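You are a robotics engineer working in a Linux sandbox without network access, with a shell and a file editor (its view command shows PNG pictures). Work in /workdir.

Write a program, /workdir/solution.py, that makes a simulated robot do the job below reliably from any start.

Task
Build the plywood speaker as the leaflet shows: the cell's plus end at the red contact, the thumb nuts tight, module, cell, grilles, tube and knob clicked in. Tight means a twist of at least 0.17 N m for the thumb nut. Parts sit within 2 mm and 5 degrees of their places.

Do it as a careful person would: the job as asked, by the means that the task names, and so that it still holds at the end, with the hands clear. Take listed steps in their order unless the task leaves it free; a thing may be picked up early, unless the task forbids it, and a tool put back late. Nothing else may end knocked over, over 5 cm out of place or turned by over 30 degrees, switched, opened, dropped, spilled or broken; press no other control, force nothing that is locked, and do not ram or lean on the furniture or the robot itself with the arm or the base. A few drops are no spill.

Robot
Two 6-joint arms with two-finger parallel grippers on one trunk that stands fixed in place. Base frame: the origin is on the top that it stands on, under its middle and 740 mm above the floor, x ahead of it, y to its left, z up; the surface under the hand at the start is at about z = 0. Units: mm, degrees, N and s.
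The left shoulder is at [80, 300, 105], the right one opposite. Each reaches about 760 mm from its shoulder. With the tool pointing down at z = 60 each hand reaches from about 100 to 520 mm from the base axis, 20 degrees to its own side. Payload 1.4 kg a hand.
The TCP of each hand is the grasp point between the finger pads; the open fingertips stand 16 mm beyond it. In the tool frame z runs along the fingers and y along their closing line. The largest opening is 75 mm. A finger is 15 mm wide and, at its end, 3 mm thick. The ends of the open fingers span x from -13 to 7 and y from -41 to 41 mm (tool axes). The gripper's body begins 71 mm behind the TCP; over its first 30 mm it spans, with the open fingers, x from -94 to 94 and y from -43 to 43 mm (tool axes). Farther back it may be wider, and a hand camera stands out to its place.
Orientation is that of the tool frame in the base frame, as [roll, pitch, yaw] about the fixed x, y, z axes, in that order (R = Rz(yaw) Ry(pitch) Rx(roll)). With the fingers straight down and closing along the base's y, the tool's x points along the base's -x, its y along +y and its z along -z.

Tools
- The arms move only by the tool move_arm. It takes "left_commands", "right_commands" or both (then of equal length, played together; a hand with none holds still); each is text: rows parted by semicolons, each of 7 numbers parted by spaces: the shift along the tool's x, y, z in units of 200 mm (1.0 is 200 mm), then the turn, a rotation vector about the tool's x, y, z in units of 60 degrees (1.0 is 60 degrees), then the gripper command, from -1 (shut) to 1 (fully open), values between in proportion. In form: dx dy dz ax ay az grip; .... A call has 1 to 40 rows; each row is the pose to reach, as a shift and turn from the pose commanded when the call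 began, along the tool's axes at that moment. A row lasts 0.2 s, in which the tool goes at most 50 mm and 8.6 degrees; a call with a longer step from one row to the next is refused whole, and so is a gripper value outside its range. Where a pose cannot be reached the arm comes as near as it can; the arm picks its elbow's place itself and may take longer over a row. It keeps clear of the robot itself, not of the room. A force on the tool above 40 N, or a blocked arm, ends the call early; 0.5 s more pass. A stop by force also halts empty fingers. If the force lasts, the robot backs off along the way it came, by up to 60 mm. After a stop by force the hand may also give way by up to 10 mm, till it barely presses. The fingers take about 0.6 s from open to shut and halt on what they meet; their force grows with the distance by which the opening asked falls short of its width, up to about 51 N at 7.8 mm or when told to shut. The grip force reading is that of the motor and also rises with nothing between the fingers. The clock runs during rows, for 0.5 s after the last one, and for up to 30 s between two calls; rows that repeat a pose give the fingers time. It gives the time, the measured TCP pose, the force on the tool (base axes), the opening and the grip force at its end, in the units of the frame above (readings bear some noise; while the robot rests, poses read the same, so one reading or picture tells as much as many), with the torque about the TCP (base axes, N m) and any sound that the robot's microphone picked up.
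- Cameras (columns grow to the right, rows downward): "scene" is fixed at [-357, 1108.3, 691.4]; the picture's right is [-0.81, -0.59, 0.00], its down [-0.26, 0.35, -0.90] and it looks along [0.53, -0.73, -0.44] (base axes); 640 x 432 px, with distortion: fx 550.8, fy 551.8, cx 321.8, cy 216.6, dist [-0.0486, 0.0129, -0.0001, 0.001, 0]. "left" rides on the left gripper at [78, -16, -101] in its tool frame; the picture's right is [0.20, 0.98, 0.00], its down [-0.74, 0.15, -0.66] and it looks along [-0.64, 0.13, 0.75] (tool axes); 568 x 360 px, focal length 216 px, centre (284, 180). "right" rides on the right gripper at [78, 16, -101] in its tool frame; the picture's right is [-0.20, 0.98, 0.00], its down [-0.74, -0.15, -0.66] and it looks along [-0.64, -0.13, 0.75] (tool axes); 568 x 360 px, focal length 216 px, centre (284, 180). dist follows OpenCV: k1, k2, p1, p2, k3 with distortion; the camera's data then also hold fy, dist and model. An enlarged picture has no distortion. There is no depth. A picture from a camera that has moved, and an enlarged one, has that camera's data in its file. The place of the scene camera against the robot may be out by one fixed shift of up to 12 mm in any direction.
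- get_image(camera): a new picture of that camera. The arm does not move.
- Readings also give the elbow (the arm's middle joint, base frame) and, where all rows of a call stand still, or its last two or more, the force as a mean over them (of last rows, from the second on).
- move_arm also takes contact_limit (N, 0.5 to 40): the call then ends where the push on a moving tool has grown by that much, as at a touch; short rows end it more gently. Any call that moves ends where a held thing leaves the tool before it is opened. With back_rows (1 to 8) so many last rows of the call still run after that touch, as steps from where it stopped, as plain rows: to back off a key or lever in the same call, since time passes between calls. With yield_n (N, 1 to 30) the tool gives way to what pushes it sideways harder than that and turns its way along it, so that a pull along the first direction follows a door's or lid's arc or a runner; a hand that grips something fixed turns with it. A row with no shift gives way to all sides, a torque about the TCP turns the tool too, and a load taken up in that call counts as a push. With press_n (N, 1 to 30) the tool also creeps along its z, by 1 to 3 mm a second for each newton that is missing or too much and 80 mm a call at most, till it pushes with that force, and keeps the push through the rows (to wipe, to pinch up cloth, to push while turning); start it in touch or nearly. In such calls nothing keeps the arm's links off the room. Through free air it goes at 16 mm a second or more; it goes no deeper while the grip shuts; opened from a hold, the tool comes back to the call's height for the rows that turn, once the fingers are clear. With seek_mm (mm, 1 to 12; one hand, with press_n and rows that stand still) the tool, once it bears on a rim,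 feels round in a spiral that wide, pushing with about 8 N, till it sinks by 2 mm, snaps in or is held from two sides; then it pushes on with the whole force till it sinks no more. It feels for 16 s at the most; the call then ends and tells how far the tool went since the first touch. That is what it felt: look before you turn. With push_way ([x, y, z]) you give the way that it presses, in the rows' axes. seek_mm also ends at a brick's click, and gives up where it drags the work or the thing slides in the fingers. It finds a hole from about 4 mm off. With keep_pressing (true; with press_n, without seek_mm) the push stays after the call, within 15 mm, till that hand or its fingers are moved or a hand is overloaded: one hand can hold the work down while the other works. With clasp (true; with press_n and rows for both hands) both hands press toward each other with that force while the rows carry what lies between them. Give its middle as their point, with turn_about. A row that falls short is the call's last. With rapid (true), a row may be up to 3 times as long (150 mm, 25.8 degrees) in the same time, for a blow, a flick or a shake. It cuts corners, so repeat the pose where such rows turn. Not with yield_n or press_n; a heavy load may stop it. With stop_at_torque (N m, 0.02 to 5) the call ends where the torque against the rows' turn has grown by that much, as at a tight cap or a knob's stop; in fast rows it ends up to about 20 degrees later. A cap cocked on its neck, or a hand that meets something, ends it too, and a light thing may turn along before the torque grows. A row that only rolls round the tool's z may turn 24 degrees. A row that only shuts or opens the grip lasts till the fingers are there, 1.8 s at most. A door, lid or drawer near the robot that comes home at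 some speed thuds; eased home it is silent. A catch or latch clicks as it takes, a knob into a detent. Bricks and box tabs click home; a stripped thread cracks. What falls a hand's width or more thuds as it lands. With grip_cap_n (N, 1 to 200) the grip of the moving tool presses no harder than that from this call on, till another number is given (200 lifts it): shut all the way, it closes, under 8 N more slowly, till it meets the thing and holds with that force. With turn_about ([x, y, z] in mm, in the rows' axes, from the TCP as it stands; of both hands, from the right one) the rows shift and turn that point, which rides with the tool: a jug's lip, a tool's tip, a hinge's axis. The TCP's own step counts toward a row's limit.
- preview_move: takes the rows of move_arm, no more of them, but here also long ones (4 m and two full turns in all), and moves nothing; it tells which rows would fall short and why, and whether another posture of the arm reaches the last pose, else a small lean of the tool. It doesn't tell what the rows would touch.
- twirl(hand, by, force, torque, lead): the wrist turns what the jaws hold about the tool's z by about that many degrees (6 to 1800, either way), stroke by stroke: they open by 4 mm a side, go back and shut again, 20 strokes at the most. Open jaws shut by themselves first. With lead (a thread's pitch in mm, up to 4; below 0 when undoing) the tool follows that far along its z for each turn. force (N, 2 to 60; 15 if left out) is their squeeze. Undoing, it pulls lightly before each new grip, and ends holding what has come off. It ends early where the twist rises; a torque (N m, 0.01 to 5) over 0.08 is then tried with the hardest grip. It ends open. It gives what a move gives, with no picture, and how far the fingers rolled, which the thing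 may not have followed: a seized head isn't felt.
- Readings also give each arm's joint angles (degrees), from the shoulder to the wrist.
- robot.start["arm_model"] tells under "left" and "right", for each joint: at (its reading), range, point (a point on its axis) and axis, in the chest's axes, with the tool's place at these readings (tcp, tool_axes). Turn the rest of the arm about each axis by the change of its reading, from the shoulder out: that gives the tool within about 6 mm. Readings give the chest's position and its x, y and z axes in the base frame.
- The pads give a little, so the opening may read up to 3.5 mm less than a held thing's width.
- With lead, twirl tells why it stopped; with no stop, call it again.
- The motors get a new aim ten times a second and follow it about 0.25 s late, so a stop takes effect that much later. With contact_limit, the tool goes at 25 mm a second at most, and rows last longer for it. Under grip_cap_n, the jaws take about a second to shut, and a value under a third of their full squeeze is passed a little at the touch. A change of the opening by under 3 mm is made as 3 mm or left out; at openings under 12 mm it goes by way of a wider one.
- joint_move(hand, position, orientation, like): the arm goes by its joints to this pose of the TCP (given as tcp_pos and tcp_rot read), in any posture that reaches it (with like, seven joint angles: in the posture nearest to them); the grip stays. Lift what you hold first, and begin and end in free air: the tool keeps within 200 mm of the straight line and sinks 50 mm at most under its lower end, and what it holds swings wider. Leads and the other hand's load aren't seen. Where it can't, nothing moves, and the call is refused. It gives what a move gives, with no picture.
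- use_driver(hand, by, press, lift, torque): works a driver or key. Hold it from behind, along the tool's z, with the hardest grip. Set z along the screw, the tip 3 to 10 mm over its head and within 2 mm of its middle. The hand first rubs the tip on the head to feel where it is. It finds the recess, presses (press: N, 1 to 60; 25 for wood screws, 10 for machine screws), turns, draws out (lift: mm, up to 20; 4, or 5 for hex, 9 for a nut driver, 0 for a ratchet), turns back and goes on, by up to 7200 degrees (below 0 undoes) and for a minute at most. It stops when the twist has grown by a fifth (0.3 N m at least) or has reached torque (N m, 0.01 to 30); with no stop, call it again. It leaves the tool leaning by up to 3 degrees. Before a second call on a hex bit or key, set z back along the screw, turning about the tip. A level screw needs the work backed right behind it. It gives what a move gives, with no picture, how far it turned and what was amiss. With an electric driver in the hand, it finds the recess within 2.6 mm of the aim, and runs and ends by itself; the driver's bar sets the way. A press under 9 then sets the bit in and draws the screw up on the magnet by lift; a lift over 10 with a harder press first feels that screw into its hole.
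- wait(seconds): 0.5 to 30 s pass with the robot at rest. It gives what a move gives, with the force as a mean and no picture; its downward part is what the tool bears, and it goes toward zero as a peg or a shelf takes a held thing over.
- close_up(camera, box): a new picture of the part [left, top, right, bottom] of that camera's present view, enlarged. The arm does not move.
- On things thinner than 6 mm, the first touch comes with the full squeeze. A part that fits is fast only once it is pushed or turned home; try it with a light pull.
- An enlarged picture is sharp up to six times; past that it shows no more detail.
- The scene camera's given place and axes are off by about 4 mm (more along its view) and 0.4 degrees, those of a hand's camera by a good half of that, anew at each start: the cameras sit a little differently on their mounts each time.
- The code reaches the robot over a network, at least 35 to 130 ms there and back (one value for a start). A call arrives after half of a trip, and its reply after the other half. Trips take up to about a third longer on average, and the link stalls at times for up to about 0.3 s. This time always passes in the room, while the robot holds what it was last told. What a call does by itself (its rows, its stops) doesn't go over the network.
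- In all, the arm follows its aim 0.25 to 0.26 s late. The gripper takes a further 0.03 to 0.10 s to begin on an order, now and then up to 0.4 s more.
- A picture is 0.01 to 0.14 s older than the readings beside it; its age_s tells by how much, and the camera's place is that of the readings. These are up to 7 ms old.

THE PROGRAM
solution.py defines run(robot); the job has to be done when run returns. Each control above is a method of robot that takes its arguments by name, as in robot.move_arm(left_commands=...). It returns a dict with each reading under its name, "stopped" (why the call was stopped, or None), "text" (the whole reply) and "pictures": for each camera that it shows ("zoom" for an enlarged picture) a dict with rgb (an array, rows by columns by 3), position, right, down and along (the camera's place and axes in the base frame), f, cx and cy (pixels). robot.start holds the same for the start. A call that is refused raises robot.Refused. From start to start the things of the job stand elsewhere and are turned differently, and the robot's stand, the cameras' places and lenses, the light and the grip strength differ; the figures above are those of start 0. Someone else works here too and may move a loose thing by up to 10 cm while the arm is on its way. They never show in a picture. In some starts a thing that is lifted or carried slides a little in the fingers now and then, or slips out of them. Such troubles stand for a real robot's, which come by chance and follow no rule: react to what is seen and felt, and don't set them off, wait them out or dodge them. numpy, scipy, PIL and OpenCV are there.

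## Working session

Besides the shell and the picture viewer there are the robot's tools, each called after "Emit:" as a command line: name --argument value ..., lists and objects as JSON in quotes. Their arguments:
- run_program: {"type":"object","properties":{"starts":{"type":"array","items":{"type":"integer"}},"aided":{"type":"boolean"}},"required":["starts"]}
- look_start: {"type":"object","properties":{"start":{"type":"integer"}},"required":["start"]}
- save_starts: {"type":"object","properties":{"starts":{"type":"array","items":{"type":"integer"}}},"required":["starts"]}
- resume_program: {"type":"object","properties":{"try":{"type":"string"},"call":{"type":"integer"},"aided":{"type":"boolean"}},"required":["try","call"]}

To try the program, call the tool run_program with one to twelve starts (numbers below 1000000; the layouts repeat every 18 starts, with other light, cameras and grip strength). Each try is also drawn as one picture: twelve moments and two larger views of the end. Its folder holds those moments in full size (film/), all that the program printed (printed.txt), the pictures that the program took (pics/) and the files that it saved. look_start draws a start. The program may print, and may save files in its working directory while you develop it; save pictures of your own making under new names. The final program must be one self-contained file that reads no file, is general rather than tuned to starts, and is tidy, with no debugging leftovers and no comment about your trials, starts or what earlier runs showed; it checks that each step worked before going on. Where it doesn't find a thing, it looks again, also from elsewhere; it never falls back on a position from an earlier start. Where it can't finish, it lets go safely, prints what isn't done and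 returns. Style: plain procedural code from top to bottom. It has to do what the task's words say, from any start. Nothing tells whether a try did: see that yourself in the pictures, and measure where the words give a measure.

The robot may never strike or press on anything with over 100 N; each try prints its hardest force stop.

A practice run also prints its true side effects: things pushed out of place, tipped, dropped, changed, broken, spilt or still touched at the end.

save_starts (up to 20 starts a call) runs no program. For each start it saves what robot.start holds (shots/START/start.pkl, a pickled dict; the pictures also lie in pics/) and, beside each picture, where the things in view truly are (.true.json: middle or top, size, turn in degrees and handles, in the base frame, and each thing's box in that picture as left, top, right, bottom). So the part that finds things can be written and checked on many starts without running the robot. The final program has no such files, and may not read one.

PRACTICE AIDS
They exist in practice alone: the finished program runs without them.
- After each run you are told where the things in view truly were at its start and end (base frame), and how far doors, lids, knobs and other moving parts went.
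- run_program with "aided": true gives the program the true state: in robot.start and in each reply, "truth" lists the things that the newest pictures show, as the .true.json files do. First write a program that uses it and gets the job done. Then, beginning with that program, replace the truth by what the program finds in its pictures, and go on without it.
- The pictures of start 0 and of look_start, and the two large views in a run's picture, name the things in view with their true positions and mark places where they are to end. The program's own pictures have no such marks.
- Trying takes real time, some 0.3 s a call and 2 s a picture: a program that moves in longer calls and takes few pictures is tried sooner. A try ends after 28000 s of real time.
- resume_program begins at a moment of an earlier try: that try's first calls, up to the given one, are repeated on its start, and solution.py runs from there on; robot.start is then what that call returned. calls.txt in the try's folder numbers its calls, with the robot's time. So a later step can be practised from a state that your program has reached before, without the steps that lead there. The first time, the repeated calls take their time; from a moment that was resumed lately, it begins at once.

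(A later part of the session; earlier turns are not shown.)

```bash
cd /workdir; cat dev/build.py; python3 dev/build.py; python3 -c "import ast;ast.parse(open('solution.py').read());print('ok')"; wc solution.py; diff dev/solution_055.py solution.py; grep -n -i -E "trial|start [0-9]|run 0|earlier|debug|TODO|open\(|pickle|np\.load|imwrite|truth" solution.py; python3 -m pyflakes solution.py 2>&1 | head
```

```text
# concatenates src/s*.py into solution.py
import glob
text = "\n\n".join(open(f).read().strip("\n") + "\n" for f in sorted(glob.glob('/workdir/src/s*.py')))
open('/workdir/solution.py', 'w').write(text)
compile(text, 'solution.py', 'exec')
print(len(text.split("\n")), 'lines', len(text), 'bytes')
2822 lines 131819 bytes
ok
  2821  17954 131819 solution.py
4a5
> import re
964a966,969
> def row_text(step, turn, grip):
>     return " ".join(f"{value:.6f}" for value in np.r_[step / 200, turn / 60, grip])
> 
> 
978,980c983,984
<             rows.append(np.r_[move[:3] / 200, turn / 60, arm.grip])
<         text = "; ".join(" ".join(f"{value:.6f}" for value in row) for row in rows)
<         reading = take_reading(w, call(w, "move_arm", **{hand + "_commands": text}, **options))
---
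>             rows.append(row_text(move[:3], turn, arm.grip))
>         reading = take_reading(w, call(w, "move_arm", **{hand + "_commands": "; ".join(rows)}, **options))
1943c1947
<     """Look at the thing from above, grip it as planned and lift it. False: it lies elsewhere than planned.
---
>     """Look at the thing from above, grip it as planned and lift it. False: the plan does not suit the way it lies.
1962c1966,1967
<         if norm(to_vector(inv(plan.tool) @ T)) > 18:
---
>         crowded = lift and clearances(obstacles(w, [thing]), T[None], hand_points(plan.grip.width + 4), 8)[0] < -0.5
>         if norm(to_vector(inv(plan.tool) @ T)) > 18 or crowded and thing.misses == 1:
1985c1990
<     if abs(arm.gap - width + 1) > min(3.5, 0.5 * width):
---
>     if not max(width - 4.5, 0.5 * width - 1) < arm.gap < width + 1.5:
1987c1992
<         raise Trouble(f"the fingers missed the {thing.kind}")
---
>         raise Trouble(f"the fingers missed the {thing.kind}, or caught something with it")
2503a2509,2520
> def clear_turn(w, hand, axis, way):
>     """How far the tool can turn from where it is, so that it also keeps clear of the other arm."""
>     arm, T = w.arms[hand], true_tool(w.arms[hand])
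>     angle = free_turn(arm, axis, T, way)
>     beyond = forward(hand, joints_for(arm, turned(axis, T, way * (angle + 10))))
>     move = to_vector(inv(forward(hand, arm.aim)) @ beyond)
>     turn = move[3:] if move[5] * way > 0 else move[3:] * (1 - 360 / norm(move[3:]))
>     preview = call(w, "preview_move", **{hand + "_commands": row_text(move[:3], turn, arm.grip)})
>     short = re.search(r"other arm; short by [\d.]+ mm and (\d+)", preview["text"])
>     return max(angle - int(short[1]) - 3, 0) if short else angle
> 
> 
2559c2576
<     sweep(w, hand, axis, T, -way * free_turn(arm, axis, T, -way), 20, rapid=True)
---
>     sweep(w, hand, axis, T, -way * clear_turn(w, hand, axis, -way), 20, rapid=True)
2573c2590
<     angle = way * free_turn(arm, axis, T, way)
---
>     angle = way * clear_turn(w, hand, axis, way)
2588c2605
<     for angle in range(8, min(free_turn(arm, axis, T, 1), 160), 8):
---
>     for angle in range(8, min(clear_turn(w, hand, axis, 1), 160), 8):
406:    def scores(trials, width):
407:        moves = trials @ (root @ axes).T
413:        return (1 / (1 + (maps[way, v, u] / np.float32(4 * width)) ** 2)).mean(1) - 0.002 * (trials ** 2).sum(1)
416:    trials = random.normal(size=(3000, 6)) * 1.15
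418:        ranked = trials[np.argsort(-scores(trials, width))]
420:        for trial in ranked[:400]:
421:            if sum(norm((trial - b) * gains) < 2.5 * width for b in best) < 2 and len(best) < 30:
422:                best.append(trial)
427:        trials = np.vstack([best, (best + jitter).reshape(-1, 6)])
430:    for trial in best:
431:        if all(norm((trial - d) * gains) > 3 for d in distinct):
432:            distinct.append(trial)
433:    return [guess @ from_vector(root @ axes @ trial) for trial in distinct[:keep]]
785:# upright pose a ring that is light and a ring that lies in the dark bore when they are in truth upside down.
1530:    """Learn from the landmarks in pictures that were taken earlier, and note where their cameras were.
1562:        trial = copy.deepcopy(w, {id(w.robot): w.robot, id(w.reading): w.reading})
1563:        rounds.append((replay(trial, order), trial))
python3.13: No module named pyflakes
```

```bash
cd /workdir; grep -n "^def call" -A22 solution.py; sed -n 1940,1995p solution.py; sed -n 2495,2640p solution.py; ps aux --sort=-%cpu | head -5; df -h /workdir | tail -1
```

```text
471:def call(w, control, **arguments):
472-    """Use one of the robot's controls, and count the clicks that are heard, less the parts that pop out."""
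473-    try:
474-        reply = getattr(w.robot, control)(**arguments)
475-    except w.robot.Refused as refusal:
476-        for arm in w.arms.values():
477-            arm.aim, arm.sure = arm.q, False
478-        raise Trouble(f"{control} was refused: {refusal}") from refusal
479-    heard = reply["text"].partition("heard:")[2].partition("\n")[0]
480-    w.clicks += heard.count("snap") + heard.count("click") - heard.count("pop")
481-    return reply
482-
483-
484-def take_reading(w, reading):
485-    """Note the joints; the part of an arm's error that no model explains changes as the arm moves."""
486-    w.reading = reading
487-    for hand, arm in w.arms.items():
488-        q = inverse(hand, read_pose(reading, hand))
489-        kept = math.exp(-np.maximum(np.abs(q - arm.q) - 0.1, 0).sum() / 25)
490-        arm.play = np.clip(arm.play + (q - arm.q) / BACKLASH, -1, 1)
491-        arm.q, arm.gap = q, reading[hand + "_finger_gap"]
492-        stray = np.arange(100)[SLOTS[hand]][STRAY]
493-        arm.errors[STRAY] *= kept
        free = min(clearances(solids, U[None], hand_points(75))[0], own_gap(arm.hand, joints, hand_points(75)))
        if not choices or room(joints) > 2 and free > 6:
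            choices.append((min(share_in_view(w, arm, thing, U), 0.8) - 0.01 * len(choices), joints))
    return q if thing.kind in LANDMARKS else max(choices, key=lambda choice: choice[0])[1]


def take(w, thing, plan):
    """Look at the thing from above, grip it as planned and lift it. False: the plan does not suit the way it lies.

    A posture in which the fingers fail to get round the thing is shunned from then on."""
    hand, arm = plan.hand, w.arms[plan.hand]
    thing.misses += 1
    if thing.misses > 4 and thing.kind not in LANDMARKS:
        raise Gone(thing)
    shunned, thing.shunned = thing.shunned, thing.shunned + [joints_for(arm, plan.tool)]
    planned = pose_of(w, thing)
    relation = inv(planned) @ plan.tool
    height = corners_of(thing, planned)[:, 2].max() - apply(plan.tool, [0, 0, 16])[2]
    arm.grip = widest_opening(w, thing, plan.tool, 23 if thing.kind == "module" else plan.grip.width) / 37.5 - 1
    above = raised(arm, joints_for(arm, plan.tool), height + 18)
    reach(w, hand, vantage(w, arm, thing, above))
    for lift, doubt, tolerance in ((min(height + 3, 16), 5, 1.5), (0, 1.5, 0.8)):
        in_view = lift or thing.kind in LANDMARKS or share_in_view(w, arm, thing, true_tool(arm)) > 0.6
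        if in_view and not sight(w, hand, thing, doubt):
            raise Gone(thing)
        T = pose_of(w, thing) @ relation
        crowded = lift and clearances(obstacles(w, [thing]), T[None], hand_points(plan.grip.width + 4), 8)[0] < -0.5
        if norm(to_vector(inv(plan.tool) @ T)) > 18 or crowded and thing.misses == 1:
            thing.shunned = shunned
            return False
        if lift and norm(true_tool(arm)[:2, 3] - T[:2, 3]) > 20:
            travel(w, hand, raised(arm, joints_for(arm, T), height + 18))
        straight(w, hand, shift(z=lift) @ T)
        arrived = settle(w, hand, shift(z=lift) @ T, tolerance)
    if not arrived and norm(to_vector(inv(T) @ true_tool(arm))[:3] * [0.6, 0.6, 1]) > 2.5:
        raise Trouble(f"the fingers do not get to the {thing.kind}")
    thing.shunned = shunned
    shut_on(w, hand, thing, relation, plan.grip.width)
    if thing.kind in LANDMARKS:
        loosen(w, thing.kind, [3, 3, 1.5, 1, 1, 1.5], forget=True)
    rise(w, hand, 24)
    measure_held(w, hand)
    return True


def shut_on(w, hand, thing, grip, width):
    """Shut the fingers on a thing of this width; grip is the tool's planned pose in the thing's frame."""
    arm = w.arms[hand]
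    held = inv(true_tool(arm)) @ pose_of(w, thing)
    open_to(w, hand, 0)
    if not max(width - 4.5, 0.5 * width - 1) < arm.gap < width + 1.5:
        thing.shunned.append(arm.q)
        raise Trouble(f"the fingers missed the {thing.kind}, or caught something with it")
    arm.held, thing.frame, thing.width, thing.play = thing, hand, arm.gap, 1.0
    thing.seat, thing.home, thing.misses = None, None, 0
    thing.pose = thing.anchor = centred(held, inv(grip))
    return min(room(q) - 1.5, 105 - abs(q[5]), own_gap(arm.hand, q, hand_points(40)) - 8)


def free_turn(arm, axis, T, way):
    """How far the tool can turn from pose T about the axis, clockwise (1) or back (-1)."""
    angle, before = 0, turn_margin(arm, T)
    while angle < 220:
        margin = turn_margin(arm, turned(axis, T, way * (angle + 5)))
        if margin < min(before, 0):
            break
        angle, before = angle + 5, margin
    return angle


def clear_turn(w, hand, axis, way):
    """How far the tool can turn from where it is, so that it also keeps clear of the other arm."""
    arm, T = w.arms[hand], true_tool(w.arms[hand])
    angle = free_turn(arm, axis, T, way)
    beyond = forward(hand, joints_for(arm, turned(axis, T, way * (angle + 10))))
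    move = to_vector(inv(forward(hand, arm.aim)) @ beyond)
    turn = move[3:] if move[5] * way > 0 else move[3:] * (1 - 360 / norm(move[3:]))
    preview = call(w, "preview_move", **{hand + "_commands": row_text(move[:3], turn, arm.grip)})
    short = re.search(r"other arm; short by [\d.]+ mm and (\d+)", preview["text"])
    return max(angle - int(short[1]) - 3, 0) if short else angle


def sweep(w, hand, axis, T, angle, pace, drop=0.0, force=0.0, **options):
    """Turn the tool from pose T about the axis, following a thread down by drop and bearing on it."""
    arm = w.arms[hand]
    path = [joints_for(arm, shift(z=-drop * part) @ turned(axis, T, angle * part)) for part in eased(int(abs(angle) / pace) + 3)]
    return follow(w, hand, path, pressing(arm, force), **options)


def nut_axis(w, nut):
    return pose(w.marks["cabinet"].pose[:3, :3], pose_of(w, nut)[:3, 3])


def turning_grips(w, hand, nut):
    """Tool poses, in the nut's frame, that lie in about the longest stroke that the hand can make."""
    arm, axis, strokes = w.arms[hand], nut_axis(w, nut), []
    for yaw in range(0, 360, 30):
        T = tool(axis[:3, 3] + [0, 0, 5], yaw)
        if turn_margin(arm, T) > 0:
            strokes.append((free_turn(arm, axis, T, 1) + free_turn(arm, axis, T, -1), inv(pose_of(w, nut)) @ T))
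    if not strokes:
        raise Trouble("the hand cannot turn the nut")
    longest = max(angle for angle, _ in strokes)
    return np.array([T for angle, T in strokes if angle > longest - 15])


def hold_down(w, hand, end):
    """Bear with shut fingers on one end of the speaker, so that it cannot turn with a nut."""
    arm, cabinet = w.arms[hand], w.marks["cabinet"]
    poses = [cabinet.pose @ tool((120 * end, 0, 21), yaw) for yaw in (90, 270, 75, 105, 255, 285)]
    _, T = best_pose(arm, obstacles(w, [cabinet]), np.array(poses), 0, 15)
    if T is None:
        raise Trouble("the hand cannot hold the speaker down")
    relation, arm.grip = inv(cabinet.pose) @ T, -1.0
    reach(w, hand, raised(arm, joints_for(arm, T), 25))
    if "cabinet" not in look(w, hand):
        raise Gone(cabinet)
    straight(w, hand, shift(z=3) @ cabinet.pose @ relation)
    settle(w, hand, shift(z=3) @ cabinet.pose @ relation, 1.5, (0, 0, 16), (0.3, 0.3, 0.1))
    dip(w, hand, 5)
    push(w, hand, HOLD)
    arm.bearing = True


def keep_holding(w, hand):
    if w.reading[hand + "_ft_force"][2] < HOLD / 3:
        resync(w, hand)
        push(w, hand, HOLD)


def regrip(w, hand, nut, way=1):
    """Open the fingers, wind them up for a stroke this way, and grip the nut again where it is seen."""
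    arm = w.arms[hand]
    open_to(w, hand, 42)
    if not arm.sure:
        resync(w, hand)
    axis, T = nut_axis(w, nut), true_tool(arm)
    sweep(w, hand, axis, T, -way * clear_turn(w, hand, axis, -way), 20, rapid=True)
    loosen(w, "cabinet", [1, 1, 0, 0, 0, 0.5])
    sight_in_seat(w, hand, nut, 1.5)
    T = tool(pose_of(w, nut)[:3, 3] + [0, 0, 5], heading(-true_tool(arm)[:3, 0]))
    settle(w, hand, T, 0.7, (0, 0, 10), (0.3, 0.3, 0.02))
    open_to(w, hand, 0)
    if abs(arm.gap - 20.7) > 2.5:
        raise Trouble("the fingers missed the nut")


def stroke(w, hand, nut, way, pace=7.5, **options):
    """Turn the gripped nut as far as the arm can. Returns whether the twist rose."""
    arm = w.arms[hand]
    axis, T = nut_axis(w, nut), true_tool(arm)
    angle = way * clear_turn(w, hand, axis, way)
    return bool(sweep(w, hand, axis, T, angle, pace, angle * PITCH / 360, 2, rapid=pace > 8, **options))


def twist_on(w, hand):
    """The clockwise twist that the hand holds (N m): the lower of the reading and of what the wrist's lag shows."""
    arm = w.arms[hand]
    lag = SIDE[hand] * (arm.q - arm.aim)[5] - DRAG[0, 5]
    return min(w.reading[hand + "_moment"][2], math.degrees(lag * STIFFNESS[5]) / 1000)


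def tighten(w, hand, nut):
    """Turn the gripped nut on in small steps, till it holds well over the twist asked. Returns the twist reached."""
    arm = w.arms[hand]
    axis, T, twists = nut_axis(w, nut), true_tool(arm), [0.0] * 3
    for angle in range(8, min(clear_turn(w, hand, axis, 1), 160), 8):
        step = joints_for(arm, turned(axis, T, angle)) - arm.q
        send(w, hand, [at_rest(arm, arm.q) + led_by(arm, step) + pressing(arm, 3)] * 3)
        twists.append(twist_on(w, hand))
        if np.mean(twists[-3:]) > 1.85 * TIGHT or min(twists[-2:]) > 2.2 * TIGHT or angle > 40 and max(twists) < 0.1:
            break
    relax(w, hand)
    return np.mean(sorted(twists)[-2:])


def screw_down(w, task):
    """Turn the nut that sits on its stud down and tight with the nearer hand, while the other holds the speaker."""
    nut = task.thing
    hand = "left" if pose_of(w, nut)[1, 3] > w.marks["cabinet"].pose[1, 3] else "right"
    hold_down(w, OTHER[hand], -np.sign(task.seat[0, 3]))
    _, T = hover_over(w, nut, turning_grips(w, hand, nut), 38, hands=[hand])
    straight(w, hand, T)
    heights, stiff = [], False
    for _ in range(30):
        regrip(w, hand, nut)
        keep_holding(w, OTHER[hand])
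        heights.append(misfit(w, nut, task.seat, (0, 0, 0))[2])
        if heights[-1] < -3.2:
            nut.pose, nut.seat, task.thing = nut.pose @ BORES["nut"][0], None, None
            raise Trouble("the nut sits upside down")
        if stiff and tighten(w, hand, nut) > 1.6 * TIGHT:
            if min(heights[-3:]) < 2.5:
                clear_hands(w)
                return
            regrip(w, hand, nut, -1)
            stroke(w, hand, nut, -1)
            raise Trouble("the nut jams before it is down")
        far = min(heights) > 1.8 and not stiff
        stiff = stroke(w, hand, nut, 1, 17 if far else 7.5, stop_at_torque=0.25 if far else 0.15)
    raise Trouble("the nut does not get tight")

USER       PID %CPU %MEM    VSZ   RSS TTY      STAT START   TIME COMMAND
root       430  1.1  0.0      0     0 ?        I    07:40   5:39 [kdamond.0]
root         1  0.8  0.3  66120 13580 ?        S<Ll 07:40   4:09 /process_api --firecracker-init --addr 0.0.0.0:2024 --max-ws-buffer-size 32768 --block-local-connections --log-vsock-port 5002 --control-vsock-port 5001 --listen-vsock-port 2024 --tcp-readiness-only --auth-required
root        15  0.0  0.0      0     0 ?        I    07:40   0:05 [rcu_preempt]
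/dev/vda        252G   12G   70G  14% /
```

```bash
cd /workdir; cp solution.py dev/solution_060.py; rm -rf dev/src_060; cp -r src dev/src_060
```

```text
(no output)
```

Emit:
run_program --starts '[207,208,209,210,211,212,213,214,215,216]'

```text
start 207: the program ran to its end; ended at 1812 s after 1308 calls; force stops 0; side effects: none; picture: runs/060_start207/film.png
truly, at the start (base frame, mm): speaker cabinet middle [260.0, 73.0, 49.0], turned -90.0 degrees; speaker front panel middle [410.0, 73.0, 24.0], turned -90.0 degrees; partition middle [340.0, 273.0, 34.0], turned -90.0 degrees; loudspeaker driver middle [448.0, 273.0, 28.0], turned -90.0 degrees; partition middle [340.0, 333.0, 34.0], turned -90.0 degrees; loudspeaker driver middle [465.0, 430.0, 28.0], turned 70.0 degrees; amplifier module middle [230.0, 278.0, 39.0], turned -90.0 degrees; rechargeable cell middle [243.0, 372.0, 21.0], turned -121.0 degrees; thumb nut middle [221.0, -91.0, 19.0], turned 65.0 degrees; thumb nut middle [286.0, -88.0, 19.0], turned -74.0 degrees; thumb nut middle [237.0, -247.0, 19.0], turned -29.0 degrees; thumb nut middle [305.0, -199.0, 19.0], turned -173.0 degrees; grille middle [440.0, -132.0, 16.0], turned -90.0 degrees; grille middle [486.0, -254.0, 16.0], turned -31.0 degrees; bass tube middle [375.0, -178.0, 26.0], turned -64.0 degrees; round knob middle [378.0, -236.0, 19.0], turned 70.0 degrees
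truly, at the end (base frame, mm): speaker cabinet middle [243.0, 84.0, 49.0], turned -89.0 degrees; speaker front panel middle [243.0, 83.0, 73.0], turned -89.0 degrees; loudspeaker driver middle [245.0, 0.0, 65.0], turned 22.0 degrees; loudspeaker driver middle [241.0, 167.0, 65.0], turned 112.0 degrees; amplifier module middle [219.0, 83.0, 69.0], turned -89.0 degrees; rechargeable cell middle [265.0, 84.0, 36.0], turned -89.0 degrees; thumb nut middle [200.0, 206.0, 83.0], turned 54.0 degrees; thumb nut middle [280.0, 208.0, 83.0], turned -36.0 degrees; thumb nut middle [286.0, -38.0, 83.0], turned -168.0 degrees; thumb nut middle [206.0, -40.0, 83.0], turned 131.0 degrees; grille middle [245.0, -1.0, 81.0], turned -38.0 degrees; grille middle [241.0, 167.0, 81.0], turned 50.0 degrees; bass tube middle [265.0, 84.0, 69.0], turned -22.0 degrees; round knob middle [219.0, 83.0, 86.0], turned -118.0 degrees; folded grey t-shirt middle [364.0, -491.0, 29.0], turned -89.0 degrees; folded grey t-shirt middle [381.0, -486.0, 9.0], turned -91.0 degrees
in its place: cell
in its place: module
in its place: partition
in its place: partition
in its place: panel
in its place: nut
in its place: nut
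in its place: nut
in its place: nut
in its place: driver
in its place: driver
in its place: grille
in its place: grille
in its place: knob
in its place: tube

start 208: the program ran to its end; ended at 2007 s after 1425 calls; force stops 0; side effects: none; picture: runs/060_start208/film.png
truly, at the start (base frame, mm): speaker cabinet middle [233.0, 53.0, 49.0], turned -86.0 degrees; speaker front panel middle [360.0, 23.0, 24.0], turned -90.0 degrees; partition middle [290.0, 223.0, 34.0], turned -90.0 degrees; loudspeaker driver middle [398.0, 223.0, 28.0], turned -90.0 degrees; partition middle [290.0, 283.0, 34.0], turned -90.0 degrees; loudspeaker driver middle [301.0, 342.0, 28.0], turned 108.0 degrees; amplifier module middle [180.0, 228.0, 39.0], turned -90.0 degrees; thumb nut middle [205.0, -138.0, 19.0], turned 166.0 degrees; thumb nut middle [230.0, -177.0, 19.0], turned -90.0 degrees; thumb nut middle [166.0, -282.0, 19.0], turned -139.0 degrees; thumb nut middle [255.0, -271.0, 19.0], turned -21.0 degrees; grille middle [418.0, -180.0, 16.0], turned -145.0 degrees; grille middle [431.0, -305.0, 16.0], turned -140.0 degrees; bass tube middle [300.0, -182.0, 26.0], turned -90.0 degrees; round knob middle [300.0, -252.0, 19.0], turned -90.0 degrees; folded grey t-shirt middle [314.0, -541.0, 29.0], turned -89.0 degrees
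truly, at the end (base frame, mm): speaker cabinet middle [193.0, 35.0, 49.0], turned -92.0 degrees; speaker front panel middle [193.0, 36.0, 73.0], turned -91.0 degrees; loudspeaker driver middle [191.0, -48.0, 65.0], turned -32.0 degrees; loudspeaker driver middle [196.0, 119.0, 65.0], turned 50.0 degrees; amplifier module middle [169.0, 36.0, 69.0], turned -92.0 degrees; rechargeable cell middle [215.0, 35.0, 36.0], turned -92.0 degrees; thumb nut middle [156.0, 159.0, 83.0], turned 155.0 degrees; thumb nut middle [236.0, 157.0, 83.0], turned 77.0 degrees; thumb nut middle [150.0, -87.0, 83.0], turned 176.0 degrees; thumb nut middle [230.0, -89.0, 83.0], turned -59.0 degrees; grille middle [191.0, -48.0, 81.0], turned -176.0 degrees; grille middle [195.0, 120.0, 81.0], turned 49.0 degrees; bass tube middle [215.0, 35.0, 69.0], turned -161.0 degrees; round knob middle [169.0, 36.0, 86.0], turned -142.0 degrees; teal t-shirt middle [244.0, 537.0, 36.0], its own corners (two of the hem, then the upper outer ends) [[189.0, 492.0, 1.0], [226.0, 608.0, 1.0], [167.0, 537.0, 4.0], [268.0, 457.0, 1.0]], the middle of its top edge [203.0, 457.0, 22.0], 14% lying open; folded grey t-shirt middle [314.0, -541.0, 29.0], turned -89.0 degrees
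trouble: the fingers do not get to the cell
in its place: cell
in its place: module
in its place: partition
in its place: partition
in its place: panel
in its place: nut
in its place: nut
in its place: nut
in its place: nut
in its place: driver
in its place: driver
in its place: grille
in its place: grille
in its place: knob
in its place: tube

start 209: the program ran to its end; ended at 1936 s after 1321 calls; force stops 0; side effects: none; picture: runs/060_start209/film.png
truly, at the start (base frame, mm): speaker cabinet middle [201.0, -20.0, 49.0], turned -121.0 degrees; speaker front panel middle [410.0, -27.0, 24.0], turned -90.0 degrees; partition middle [340.0, 173.0, 34.0], turned -90.0 degrees; loudspeaker driver middle [448.0, 173.0, 28.0], turned -90.0 degrees; partition middle [340.0, 233.0, 34.0], turned -90.0 degrees; loudspeaker driver middle [421.0, 290.0, 28.0], turned 149.0 degrees; amplifier module middle [230.0, 178.0, 39.0], turned -90.0 degrees; rechargeable cell middle [248.0, 265.0, 21.0], turned -52.0 degrees; thumb nut middle [225.0, -227.0, 19.0], turned -90.0 degrees; thumb nut middle [265.0, -203.0, 19.0], turned 159.0 degrees; thumb nut middle [225.0, -282.0, 19.0], turned -90.0 degrees; thumb nut middle [289.0, -333.0, 19.0], turned -141.0 degrees; grille middle [460.0, -234.0, 16.0], turned -23.0 degrees; grille middle [491.0, -327.0, 16.0], turned -156.0 degrees; bass tube middle [350.0, -232.0, 26.0], turned -90.0 degrees; round knob middle [372.0, -314.0, 19.0], turned 51.0 degrees
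truly, at the end (base frame, mm): speaker cabinet middle [240.0, 12.0, 49.0], turned -89.0 degrees; speaker front panel middle [240.0, 13.0, 73.0], turned -89.0 degrees; loudspeaker driver middle [239.0, 97.0, 65.0], turned 101.0 degrees; amplifier module middle [216.0, 12.0, 69.0], turned -89.0 degrees; thumb nut middle [278.0, 136.0, 83.0], turned -9.0 degrees; thumb nut middle [198.0, 135.0, 83.0], turned 139.0 degrees; thumb nut middle [203.0, -111.0, 83.0], turned -71.0 degrees; grille middle [238.0, 97.0, 81.0], turned -33.0 degrees; bass tube middle [262.0, 13.0, 69.0], turned 61.0 degrees; round knob middle [216.0, 12.0, 86.0], turned 13.0 degrees; teal t-shirt middle [294.0, 487.0, 36.0], its own corners (two of the hem, then the upper outer ends) [[239.0, 442.0, 1.0], [276.0, 558.0, 1.0], [217.0, 487.0, 4.0], [318.0, 407.0, 1.0]], the middle of its top edge [253.0, 407.0, 22.0], 14% lying open; folded grey t-shirt middle [364.0, -591.0, 29.0], turned -89.0 degrees; folded grey t-shirt middle [381.0, -586.0, 9.0], turned -91.0 degrees; banana plug middle [154.0, 598.0, 6.0], turned 180.0 degrees; banana plug middle [154.0, -652.0, 6.0], turned 0.0 degrees; banana plug middle [116.0, -652.0, 6.0], turned 0.0 degrees
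in its place: cell
in its place: module
in its place: partition
in its place: partition
in its place: panel
in its place: nut
in its place: nut
in its place: nut
in its place: nut
in its place: driver
in its place: driver
in its place: grille
in its place: grille
in its place: knob
in its place: tube

start 210: the program ran to its end; ended at 1984 s after 1418 calls; force stops 0; side effects: none; picture: runs/060_start210/film.png
truly, at the start (base frame, mm): speaker cabinet middle [198.0, 36.0, 44.0], turned -129.0 degrees; speaker front panel middle [410.0, 23.0, 24.0], turned -90.0 degrees; partition middle [340.0, 223.0, 34.0], turned -90.0 degrees; loudspeaker driver middle [448.0, 223.0, 28.0], turned -90.0 degrees; partition middle [340.0, 283.0, 34.0], turned -90.0 degrees; loudspeaker driver middle [540.0, 371.0, 20.0], turned 71.0 degrees; rechargeable cell middle [231.0, 357.0, 20.0], turned 0.0 degrees; thumb nut middle [198.0, -167.0, 19.0], turned -20.0 degrees; thumb nut middle [316.0, -141.0, 19.0], turned 105.0 degrees; thumb nut middle [191.0, -217.0, 19.0], turned -16.0 degrees; thumb nut middle [280.0, -232.0, 19.0], turned -90.0 degrees; grille middle [440.0, -182.0, 16.0], turned -90.0 degrees; grille middle [467.0, -270.0, 16.0], turned -3.0 degrees; bass tube middle [350.0, -182.0, 26.0], turned -90.0 degrees; round knob middle [350.0, -252.0, 19.0], turned -90.0 degrees; folded grey t-shirt middle [364.0, -541.0, 29.0], turned -89.0 degrees
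truly, at the end (base frame, mm): speaker cabinet middle [244.0, 19.0, 49.0], turned -88.0 degrees; speaker front panel middle [243.0, 20.0, 73.0], turned -88.0 degrees; partition middle [246.0, -25.0, 48.0], turned -88.0 degrees; loudspeaker driver middle [245.0, -64.0, 65.0], turned 41.0 degrees; loudspeaker driver middle [241.0, 104.0, 65.0], turned 137.0 degrees; amplifier module middle [220.0, 19.0, 69.0], turned -89.0 degrees; thumb nut middle [281.0, 143.0, 83.0], turned 127.0 degrees; thumb nut middle [201.0, 141.0, 83.0], turned 94.0 degrees; thumb nut middle [207.0, -105.0, 83.0], turned -25.0 degrees; thumb nut middle [287.0, -102.0, 83.0], turned -154.0 degrees; grille middle [246.0, -64.0, 81.0], turned -119.0 degrees; grille middle [241.0, 104.0, 81.0], turned 178.0 degrees; bass tube middle [265.0, 21.0, 69.0], turned 62.0 degrees; round knob middle [220.0, 19.0, 86.0], turned -149.0 degrees; teal t-shirt middle [294.0, 537.0, 36.0], its own corners (two of the hem, then the upper outer ends) [[239.0, 492.0, 1.0], [276.0, 608.0, 1.0], [217.0, 537.0, 4.0], [318.0, 457.0, 1.0]], the middle of its top edge [253.0, 457.0, 22.0], 14% lying open; folded grey t-shirt middle [364.0, -541.0, 29.0], turned -89.0 degrees
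in its place: cell
in its place: module
in its place: partition
in its place: partition
in its place: panel
in its place: nut
in its place: nut
in its place: nut
in its place: nut
in its place: driver
in its place: driver
in its place: grille
in its place: grille
in its place: knob
in its place: tube

start 211: the program ran to its end; ended at 743 s after 500 calls; force stops 0; side effects: none; picture: runs/060_start211/film.png
truly, at the start (base frame, mm): speaker cabinet middle [210.0, 23.0, 49.0], turned -90.0 degrees; speaker front panel middle [360.0, 23.0, 24.0], turned -90.0 degrees; partition middle [290.0, 223.0, 34.0], turned -90.0 degrees; loudspeaker driver middle [398.0, 223.0, 28.0], turned -90.0 degrees; partition middle [290.0, 283.0, 34.0], turned -90.0 degrees; loudspeaker driver middle [427.0, 399.0, 17.0], turned -160.0 degrees; amplifier module middle [180.0, 228.0, 39.0], turned -90.0 degrees; rechargeable cell middle [180.0, 318.0, 22.0], turned -90.0 degrees; thumb nut middle [170.0, -143.0, 19.0], turned -120.0 degrees; thumb nut middle [230.0, -177.0, 19.0], turned -90.0 degrees; thumb nut middle [261.0, -271.0, 19.0], turned -33.0 degrees; grille middle [383.0, -195.0, 16.0], turned 90.0 degrees; grille middle [375.0, -304.0, 16.0], turned -162.0 degrees; bass tube middle [300.0, -182.0, 26.0], turned -90.0 degrees; round knob middle [300.0, -252.0, 19.0], turned -90.0 degrees; folded grey t-shirt middle [314.0, -541.0, 29.0], turned -89.0 degrees
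truly, at the end (base frame, mm): speaker cabinet middle [210.0, 23.0, 49.0], turned -90.0 degrees; speaker front panel middle [360.0, 23.0, 24.0], turned -90.0 degrees; partition middle [290.0, 223.0, 34.0], turned -90.0 degrees; loudspeaker driver middle [398.0, 223.0, 28.0], turned -90.0 degrees; partition middle [290.0, 283.0, 34.0], turned -90.0 degrees; loudspeaker driver middle [427.0, 399.0, 17.0], turned -160.0 degrees; amplifier module middle [180.0, 228.0, 39.0], turned -90.0 degrees; rechargeable cell middle [180.0, 318.0, 22.0], turned -90.0 degrees; thumb nut middle [170.0, -143.0, 19.0], turned -120.0 degrees; thumb nut middle [261.0, -271.0, 19.0], turned -33.0 degrees; grille middle [383.0, -195.0, 16.0], turned 90.0 degrees; grille middle [375.0, -304.0, 16.0], turned -162.0 degrees; bass tube middle [300.0, -182.0, 26.0], turned -90.0 degrees; round knob middle [300.0, -252.0, 19.0], turned -90.0 degrees; teal t-shirt middle [244.0, 537.0, 36.0], its own corners (two of the hem, then the upper outer ends) [[189.0, 492.0, 1.0], [226.0, 608.0, 1.0], [167.0, 537.0, 4.0], [268.0, 457.0, 1.0]], the middle of its top edge [203.0, 457.0, 22.0], 14% lying open; folded grey t-shirt middle [314.0, -541.0, 29.0], turned -89.0 degrees
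trouble: the cabinet is not where it was
trouble: the cabinet is not where it was
trouble: the cabinet is not where it was
trouble: the cabinet is not where it was
trouble: the cabinet is not to be found
trouble: the cabinet is not where it was
trouble: the cabinet is not where it was
trouble: the cabinet is not where it was
trouble: the cabinet is not where it was
trouble: the cabinet is not to be found
trouble: the cabinet is not where it was
trouble: the cabinet is not to be found
trouble: the cabinet is not where it was
trouble: the cabinet is not where it was
Stopped: too many troubles. Not done: cell, module, partition, partition, panel, nut, nut, nut, nut, driver, driver, grille, grille, knob, tube

start 212: the program ran to its end; ended at 1849 s after 1291 calls; force stops 1, the hardest at 42 N; side effects: none; picture: runs/060_start212/film.png
truly, at the start (base frame, mm): speaker cabinet middle [226.0, -13.0, 49.0], turned 56.0 degrees; speaker front panel middle [410.0, -27.0, 24.0], turned -90.0 degrees; partition middle [340.0, 173.0, 34.0], turned -90.0 degrees; loudspeaker driver middle [448.0, 173.0, 28.0], turned -90.0 degrees; partition middle [340.0, 233.0, 34.0], turned -90.0 degrees; loudspeaker driver middle [493.0, 308.0, 28.0], turned 171.0 degrees; amplifier module middle [230.0, 178.0, 39.0], turned -90.0 degrees; rechargeable cell middle [209.0, 320.0, 20.0], turned -7.0 degrees; thumb nut middle [225.0, -227.0, 19.0], turned -90.0 degrees; thumb nut middle [269.0, -190.0, 19.0], turned -10.0 degrees; thumb nut middle [225.0, -282.0, 19.0], turned -90.0 degrees; thumb nut middle [280.0, -282.0, 19.0], turned -90.0 degrees; grille middle [440.0, -232.0, 16.0], turned -90.0 degrees; grille middle [440.0, -322.0, 16.0], turned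 -90.0 degrees; bass tube middle [350.0, -232.0, 26.0], turned -90.0 degrees; round knob middle [350.0, -302.0, 19.0], turned -90.0 degrees
truly, at the end (base frame, mm): speaker cabinet middle [249.0, 6.0, 49.0], turned -89.0 degrees; speaker front panel middle [249.0, 6.0, 73.0], turned -89.0 degrees; loudspeaker driver middle [251.0, -78.0, 65.0], turned -140.0 degrees; loudspeaker driver middle [248.0, 89.0, 65.0], turned 162.0 degrees; amplifier module middle [225.0, 6.0, 69.0], turned -89.0 degrees; rechargeable cell middle [271.0, 6.0, 36.0], turned -88.0 degrees; thumb nut middle [287.0, 129.0, 83.0], turned -6.0 degrees; thumb nut middle [207.0, 128.0, 83.0], turned 6.0 degrees; thumb nut middle [210.0, -117.0, 83.0], turned -87.0 degrees; thumb nut middle [290.0, -116.0, 83.0], turned -130.0 degrees; grille middle [250.0, -78.0, 81.0], turned -120.0 degrees; grille middle [248.0, 90.0, 81.0], turned 90.0 degrees; bass tube middle [271.0, 6.0, 69.0], turned -163.0 degrees; round knob middle [225.0, 6.0, 86.0], turned 80.0 degrees; teal t-shirt middle [294.0, 487.0, 36.0], its own corners (two of the hem, then the upper outer ends) [[239.0, 442.0, 1.0], [276.0, 558.0, 1.0], [217.0, 487.0, 4.0], [318.0, 407.0, 1.0]], the middle of its top edge [253.0, 407.0, 22.0], 14% lying open; banana plug middle [154.0, 598.0, 6.0], turned 180.0 degrees
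in its place: cell
in its place: module
in its place: partition
in its place: partition
in its place: panel
in its place: nut
in its place: nut
in its place: nut
in its place: nut
in its place: driver
in its place: driver
in its place: grille
in its place: grille
in its place: knob
in its place: tube

start 213: the program ran to its end; ended at 1725 s after 1233 calls; force stops 0; side effects: none; picture: runs/060_start213/film.png
truly, at the start (base frame, mm): speaker cabinet middle [210.0, 23.0, 49.0], turned -90.0 degrees; speaker front panel middle [360.0, 23.0, 24.0], turned -90.0 degrees; partition middle [290.0, 223.0, 34.0], turned -90.0 degrees; loudspeaker driver middle [398.0, 223.0, 28.0], turned -90.0 degrees; partition middle [290.0, 283.0, 34.0], turned -90.0 degrees; loudspeaker driver middle [440.0, 299.0, 28.0], turned 91.0 degrees; amplifier module middle [180.0, 228.0, 39.0], turned -90.0 degrees; rechargeable cell middle [148.0, 311.0, 20.0], turned 82.0 degrees; thumb nut middle [186.0, -143.0, 19.0], turned -139.0 degrees; thumb nut middle [256.0, -183.0, 19.0], turned 108.0 degrees; thumb nut middle [175.0, -232.0, 19.0], turned -90.0 degrees; thumb nut middle [213.0, -277.0, 19.0], turned 60.0 degrees; grille middle [411.0, -190.0, 16.0], turned -122.0 degrees; grille middle [459.0, -299.0, 13.0], turned -130.0 degrees; bass tube middle [300.0, -182.0, 26.0], turned -90.0 degrees; round knob middle [309.0, -274.0, 19.0], turned -6.0 degrees
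truly, at the end (base frame, mm): speaker cabinet middle [194.0, 29.0, 49.0], turned -90.0 degrees; speaker front panel middle [194.0, 28.0, 73.0], turned -90.0 degrees; loudspeaker driver middle [194.0, -55.0, 65.0], turned -30.0 degrees; loudspeaker driver middle [194.0, 112.0, 65.0], turned -48.0 degrees; amplifier module middle [170.0, 29.0, 69.0], turned -90.0 degrees; rechargeable cell middle [216.0, 29.0, 36.0], turned -90.0 degrees; thumb nut middle [154.0, 152.0, 83.0], turned -140.0 degrees; thumb nut middle [234.0, 151.0, 83.0], turned 47.0 degrees; thumb nut middle [153.0, -94.0, 83.0], turned -46.0 degrees; thumb nut middle [233.0, -95.0, 83.0], turned 46.0 degrees; grille middle [194.0, -56.0, 81.0], turned -72.0 degrees; grille middle [194.0, 112.0, 81.0], turned -58.0 degrees; bass tube middle [216.0, 28.0, 69.0], turned -160.0 degrees; round knob middle [170.0, 29.0, 86.0], turned -47.0 degrees; teal t-shirt middle [244.0, 537.0, 36.0], its own corners (two of the hem, then the upper outer ends) [[189.0, 492.0, 1.0], [226.0, 608.0, 1.0], [167.0, 537.0, 4.0], [268.0, 457.0, 1.0]], the middle of its top edge [203.0, 457.0, 22.0], 14% lying open; folded grey t-shirt middle [314.0, -541.0, 29.0], turned -89.0 degrees
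in its place: cell
in its place: module
in its place: partition
in its place: partition
in its place: panel
in its place: nut
in its place: nut
in its place: nut
in its place: nut
in its place: driver
in its place: driver
in its place: grille
in its place: grille
in its place: knob
in its place: tube

start 214: the program ran to its end; ended at 1680 s after 1210 calls; force stops 0; side effects: none; picture: runs/060_start214/film.png
truly, at the start (base frame, mm): speaker cabinet middle [203.0, -45.0, 44.0], turned 131.0 degrees; speaker front panel middle [410.0, -27.0, 24.0], turned -90.0 degrees; partition middle [340.0, 173.0, 34.0], turned -90.0 degrees; loudspeaker driver middle [448.0, 173.0, 28.0], turned -90.0 degrees; partition middle [340.0, 233.0, 34.0], turned -90.0 degrees; loudspeaker driver middle [494.0, 316.0, 28.0], turned -171.0 degrees; amplifier module middle [230.0, 178.0, 39.0], turned -90.0 degrees; rechargeable cell middle [230.0, 268.0, 22.0], turned -90.0 degrees; thumb nut middle [225.0, -227.0, 19.0], turned -90.0 degrees; thumb nut middle [280.0, -227.0, 19.0], turned -90.0 degrees; thumb nut middle [198.0, -264.0, 19.0], turned -75.0 degrees; thumb nut middle [311.0, -337.0, 19.0], turned -133.0 degrees; grille middle [480.0, -218.0, 16.0], turned 96.0 degrees; grille middle [440.0, -322.0, 16.0], turned -90.0 degrees; bass tube middle [350.0, -232.0, 26.0], turned -90.0 degrees; round knob middle [345.0, -285.0, 19.0], turned -10.0 degrees
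truly, at the end (base frame, mm): speaker cabinet middle [243.0, 10.0, 49.0], turned -90.0 degrees; speaker front panel middle [244.0, 10.0, 73.0], turned -90.0 degrees; loudspeaker driver middle [244.0, -74.0, 65.0], turned 50.0 degrees; loudspeaker driver middle [244.0, 94.0, 65.0], turned -122.0 degrees; amplifier module middle [219.0, 10.0, 69.0], turned -91.0 degrees; rechargeable cell middle [265.0, 10.0, 36.0], turned -91.0 degrees; thumb nut middle [204.0, 133.0, 83.0], turned -164.0 degrees; thumb nut middle [284.0, 133.0, 83.0], turned -13.0 degrees; thumb nut middle [203.0, -113.0, 83.0], turned -27.0 degrees; thumb nut middle [283.0, -113.0, 83.0], turned -165.0 degrees; grille middle [244.0, -74.0, 81.0], turned 105.0 degrees; grille middle [244.0, 94.0, 81.0], turned 90.0 degrees; bass tube middle [266.0, 10.0, 69.0], turned -151.0 degrees; round knob middle [219.0, 10.0, 86.0], turned -51.0 degrees; teal t-shirt middle [294.0, 487.0, 36.0], its own corners (two of the hem, then the upper outer ends) [[239.0, 442.0, 1.0], [276.0, 558.0, 1.0], [217.0, 487.0, 4.0], [318.0, 407.0, 1.0]], the middle of its top edge [253.0, 407.0, 22.0], 14% lying open; folded grey t-shirt middle [364.0, -591.0, 29.0], turned -89.0 degrees
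in its place: cell
in its place: module
in its place: partition
in its place: partition
in its place: panel
in its place: nut
in its place: nut
in its place: nut
in its place: nut
in its place: driver
in its place: driver
in its place: grille
in its place: grille
in its place: knob
in its place: tube

start 215: the program ran to its end; ended at 2150 s after 1529 calls; force stops 0; side effects: none; picture: runs/060_start215/film.png
truly, at the start (base frame, mm): speaker cabinet middle [157.0, -11.0, 49.0], turned -101.0 degrees; speaker front panel middle [360.0, 23.0, 24.0], turned -90.0 degrees; partition middle [290.0, 223.0, 34.0], turned -90.0 degrees; loudspeaker driver middle [398.0, 223.0, 28.0], turned -90.0 degrees; partition middle [290.0, 283.0, 34.0], turned -90.0 degrees; loudspeaker driver middle [398.0, 308.0, 28.0], turned -90.0 degrees; amplifier module middle [180.0, 228.0, 39.0], turned -90.0 degrees; rechargeable cell middle [180.0, 318.0, 22.0], turned -90.0 degrees; thumb nut middle [174.0, -248.0, 19.0], turned -123.0 degrees; thumb nut middle [230.0, -232.0, 19.0], turned -90.0 degrees; grille middle [390.0, -182.0, 16.0], turned -90.0 degrees; grille middle [428.0, -304.0, 16.0], turned 74.0 degrees; bass tube middle [300.0, -182.0, 26.0], turned -90.0 degrees; round knob middle [300.0, -252.0, 19.0], turned -90.0 degrees; leaflet middle [574.0, 103.0, 133.0], turned -93.0 degrees; folded grey t-shirt middle [314.0, -541.0, 29.0], turned -89.0 degrees
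truly, at the end (base frame, mm): speaker cabinet middle [206.0, 2.0, 49.0], turned -87.0 degrees; speaker front panel middle [206.0, 3.0, 73.0], turned -87.0 degrees; partition middle [208.0, -42.0, 48.0], turned 93.0 degrees; loudspeaker driver middle [212.0, -81.0, 65.0], turned -34.0 degrees; loudspeaker driver middle [202.0, 86.0, 65.0], turned -144.0 degrees; rechargeable cell middle [228.0, 3.0, 36.0], turned -88.0 degrees; thumb nut middle [253.0, -119.0, 83.0], turned 155.0 degrees; thumb nut middle [160.0, 123.0, 83.0], turned -67.0 degrees; thumb nut middle [173.0, -123.0, 83.0], turned -84.0 degrees; thumb nut middle [240.0, 127.0, 83.0], turned -95.0 degrees; grille middle [211.0, -81.0, 81.0], turned 7.0 degrees; grille middle [202.0, 87.0, 81.0], turned -150.0 degrees; bass tube middle [228.0, 4.0, 69.0], turned -156.0 degrees; round knob middle [182.0, 1.0, 86.0], turned -131.0 degrees; teal t-shirt middle [244.0, 537.0, 36.0], its own corners (two of the hem, then the upper outer ends) [[189.0, 492.0, 1.0], [226.0, 608.0, 1.0], [167.0, 537.0, 4.0], [268.0, 457.0, 1.0]], the middle of its top edge [203.0, 457.0, 22.0], 14% lying open; folded grey t-shirt middle [314.0, -541.0, 29.0], turned -89.0 degrees
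trouble: a nut is not to be found
in its place: cell
in its place: module
in its place: partition
in its place: partition
in its place: panel
in its place: nut
in its place: nut
trouble: the speaker is not where it was
in its place: nut
in its place: nut
in its place: driver
in its place: driver
in its place: grille
in its place: grille
in its place: knob
in its place: tube

start 216: the program ran to its end; ended at 2233 s after 1440 calls; force stops 0; side effects: none; picture: runs/060_start216/film.png
truly, at the start (base frame, mm): speaker cabinet middle [260.0, 123.0, 49.0], turned -90.0 degrees; speaker front panel middle [410.0, 123.0, 24.0], turned -90.0 degrees; partition middle [340.0, 323.0, 34.0], turned -90.0 degrees; loudspeaker driver middle [448.0, 323.0, 28.0], turned -90.0 degrees; partition middle [340.0, 383.0, 34.0], turned -90.0 degrees; loudspeaker driver middle [466.0, 523.0, 21.0], turned 174.0 degrees; amplifier module middle [230.0, 328.0, 39.0], turned -90.0 degrees; rechargeable cell middle [230.0, 418.0, 22.0], turned -90.0 degrees; thumb nut middle [241.0, -44.0, 19.0], turned -23.0 degrees; thumb nut middle [305.0, -82.0, 19.0], turned -63.0 degrees; thumb nut middle [242.0, -172.0, 19.0], turned -127.0 degrees; thumb nut middle [306.0, -183.0, 19.0], turned -146.0 degrees; grille middle [464.0, -64.0, 16.0], turned -161.0 degrees; grille middle [492.0, -192.0, 16.0], turned 109.0 degrees; bass tube middle [350.0, -82.0, 26.0], turned -90.0 degrees; round knob middle [360.0, -160.0, 19.0], turned 16.0 degrees
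truly, at the end (base frame, mm): speaker cabinet middle [245.0, 86.0, 49.0], turned -90.0 degrees; speaker front panel middle [245.0, 86.0, 73.0], turned -90.0 degrees; loudspeaker driver middle [245.0, 2.0, 65.0], turned 172.0 degrees; loudspeaker driver middle [245.0, 170.0, 65.0], turned -128.0 degrees; thumb nut middle [205.0, 209.0, 83.0], turned 114.0 degrees; thumb nut middle [285.0, 209.0, 83.0], turned -50.0 degrees; thumb nut middle [205.0, -37.0, 83.0], turned 166.0 degrees; thumb nut middle [285.0, -37.0, 83.0], turned -97.0 degrees; grille middle [246.0, 2.0, 81.0], turned -119.0 degrees; grille middle [245.0, 170.0, 81.0], turned 130.0 degrees; bass tube middle [267.0, 86.0, 69.0], turned -90.0 degrees; round knob middle [221.0, 86.0, 86.0], turned 48.0 degrees; folded grey t-shirt middle [364.0, -441.0, 29.0], turned -89.0 degrees; banana plug middle [154.0, -502.0, 6.0], turned 0.0 degrees; folded grey t-shirt middle [381.0, -436.0, 9.0], turned -91.0 degrees; banana plug middle [116.0, -502.0, 6.0], turned 0.0 degrees
trouble: the nut is not where it was
in its place: cell
in its place: module
trouble: stopped in row 6 (left hand): the held thing left the tool; the commanded pose is now the measured one
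in its place: partition
in its place: partition
trouble: stopped in row 5 (left hand): the held thing left the tool; the commanded pose is now the measured one
in its place: panel
in its place: nut
in its place: nut
trouble: stopped in row 5 (right hand): the held thing left the tool; the commanded pose is now the measured one
in its place: nut
in its place: nut
in its place: driver
in its place: driver
in its place: grille
in its place: grille
in its place: knob
in its place: tube
```

```bash
cd /workdir; cmp solution.py dev/solution_060.py && echo same; ls runs/060_start211 runs/060_start211/pics | head -60; cat /tmp/chk.py; cat /tmp/inner.py
```

```text
same
runs/060_start211:
calls.txt
film
film.png
pics
printed.txt
solution.py

runs/060_start211/pics:
000_left.json
000_left.png
000_right.json
000_right.png
000_scene.json
000_scene.png
003_zoom.json
003_zoom.png
004_left.json
004_left.png
006_zoom.json
006_zoom.png
007_zoom.json
007_zoom.png
009_left.json
009_left.png
010_zoom.json
010_zoom.png
011_zoom.json
011_zoom.png
014_left.json
014_left.png
015_zoom.json
015_zoom.png
016_zoom.json
016_zoom.png
018_left.json
018_left.png
019_zoom.json
019_zoom.png
020_zoom.json
020_zoom.png
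023_left.json
023_left.png
024_zoom.json
024_zoom.png
025_zoom.json
025_zoom.png
027_left.json
027_left.png
028_zoom.json
028_zoom.png
029_zoom.json
029_zoom.png
034_zoom.json
034_zoom.png
035_right.json
035_right.png
037_zoom.json
037_zoom.png
038_zoom.json
import numpy as np
D={
181:dict(cab=(208,9,49,-96),panel=[(208,9,73)],driver=[(199,-75,65),(216,92,65)],module=[(184,11,69)],cell=[(230,7,36)],nut=[(181,135,83),(261,127,83),(156,-109,83),(235,-118,83)],grille=[(200,-75,81),(217,93,81)],tube=[(230,7,69)],knob=[(184,11,86)]),
182:dict(cab=(193,10,49,-91),panel=[(193,10,73)],driver=[(191,-74,65),(194,94,65)],module=[(169,11,69)],nut=[(235,133,83),(155,134,83),(151,-112,83),(231,-113,83)],grille=[(191,-74,81),(194,94,81)],tube=[(215,10,69)],knob=[(169,11,86)]),
183:dict(cab=(241,1,49,-90),panel=[(240,2,73)],driver=[(240,-82,65),(241,86,65)],module=[(217,2,69)],cell=[(263,1,36)],nut=[(201,125,83),(281,124,83),(200,-121,83),(280,-122,83)],grille=[(240,-82,81),(240,86,81)],tube=[(262,2,69)],knob=[(217,2,86)]),
184:dict(cab=(245,7,49,-89),panel=[(245,8,73)],driver=[(246,-76,65),(243,92,65)],module=[(221,7,69)],nut=[(283,131,83),(203,130,83),(207,-116,83)],grille=[(247,-76,81),(243,92,81)],tube=[(267,8,69)],knob=[(221,7,86)]),
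185:dict(cab=(241,57,49,-89),panel=[(241,56,73)],driver=[(242,-28,65),(240,140,65)],cell=[(263,57,36)],nut=[(200,179,83),(280,180,83),(202,-66,83),(282,-66,83)],grille=[(242,-28,81),(240,140,81)],tube=[(263,56,69)],knob=[(217,57,86)]),
186:dict(cab=(246,-43,49,-90),panel=[(246,-43,73)],driver=[(246,-127,65),(247,41,65)],cell=[(268,-43,36)],nut=[(206,80,83),(286,80,83),(206,-166,83),(286,-166,83)],grille=[(246,-127,81),(247,41,81)],tube=[(268,-43,69)],knob=[(222,-43,86)]),
187:dict(cab=(240,5,49,-90),panel=[(240,6,73)],driver=[(240,-78,65),(240,89,65)],module=[(216,5,69)],cell=[(262,5,36)],nut=[(200,128,83),(280,128,83),(279,-118,83),(199,-118,83)],grille=[(240,-78,81),(240,90,81)],tube=[(262,6,69)],knob=[(216,5,86)]),
188:dict(cab=(197,35,49,-90),panel=[(197,35,73)],driver=[(197,-48,65),(196,119,65)],module=[(173,35,69)],cell=[(219,35,36)],nut=[(157,158,83),(237,158,83),(157,-88,83),(237,-88,83)],grille=[(198,-49,81),(196,119,81)],tube=[(219,35,69)],knob=[(173,35,86)]),
189:dict(cab=(272,102,50,-94),panel=[(272,102,75)],driver=[(266,19,66),(278,185,66)],nut=[(241,227,85),(321,222,85),(303,-24,84),(224,-18,84)],grille=[(266,18,82),(278,185,82)],tube=[(294,100,70)],knob=[(248,104,87)]),
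190:dict(cab=(194,32,49,-90),panel=[(194,32,73)],driver=[(194,-52,65),(193,116,65)],cell=[(216,33,36)],nut=[(153,155,83),(233,156,83),(155,-91,83),(235,-90,83)],grille=[(194,-52,81),(193,116,81)],tube=[(216,32,69)],knob=[(170,32,86)]),
}
N=dict(panel=[(0,0,24)],driver=[(84,0,16),(-84,0,16)],module=[(0,-24,20)],cell=[(0,22,-13)],nut=[(a*123,b*40,34) for a in(1,-1) for b in (1,-1)],grille=[(84,0,32),(-84,0,32)],tube=[(0,22,20)],knob=[(0,-24,37)])
for s,d in D.items():
    c=np.array(d['cab'][:3],float);a=np.radians(d['cab'][3]);R=np.array([[np.cos(a),-np.sin(a),0],[np.sin(a),np.cos(a),0],[0,0,1]])
    out=[]
    for k in N:
        if k in d:
            e=[min((R.T@(np.array(p)-c)-n for n in N[k]),key=np.linalg.norm) for p in d[k]]
            out.append(f"{k} xy {max(np.hypot(*v[:2]) for v in e):.1f} z {max(abs(v[2]) for v in e):.0f}")
    print(s,'; '.join(out))
import glob,cv2,numpy as np,json,sys,os
run=sys.argv[1]; starts=[int(a) for a in sys.argv[2:]]
tiles=[]
for s in starts:
    fs=sorted(glob.glob(f'runs/{run}_start{s}/pics/*_zoom.png'),key=lambda f:int(os.path.basename(f).split('_')[0]))
    best=[]
    for f in fs[:330]:
        im=cv2.imread(f); sm=cv2.resize(im,None,fx=.25,fy=.25,interpolation=cv2.INTER_AREA)
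        h=cv2.cvtColor(sm,cv2.COLOR_BGR2HSV)
        m=(h[...,0]>125)&(h[...,0]<155)&(h[...,1]>90)&(h[...,2]>40)
        wood=(h[...,0]>8)&(h[...,0]<24)&(h[...,1]>90)&(h[...,2]>50)
        if m.sum()>60 and wood.mean()>.12:
            ys,xs=np.nonzero(m); best.append((f,m.sum(),np.median(xs)*4,np.median(ys)*4))
    f,n,x,y=max(best[-14:],key=lambda b:b[1])
    im=cv2.imread(f); print(s,f,n,im.shape)
    im=cv2.resize(im,(480,int(480*im.shape[0]/im.shape[1])),interpolation=cv2.INTER_AREA)
    t=np.zeros((330,480,3),np.uint8); t[:min(330,im.shape[0])]=im[:330]
    cv2.putText(t,str(s),(4,16),0,.6,(0,255,255),2); tiles.append(t)
while len(tiles)%3: tiles.append(np.zeros_like(tiles[0]))
cv2.imwrite('v/a.png',np.vstack([np.hstack(tiles[i:i+3]) for i in range(0,len(tiles),3)]))
```

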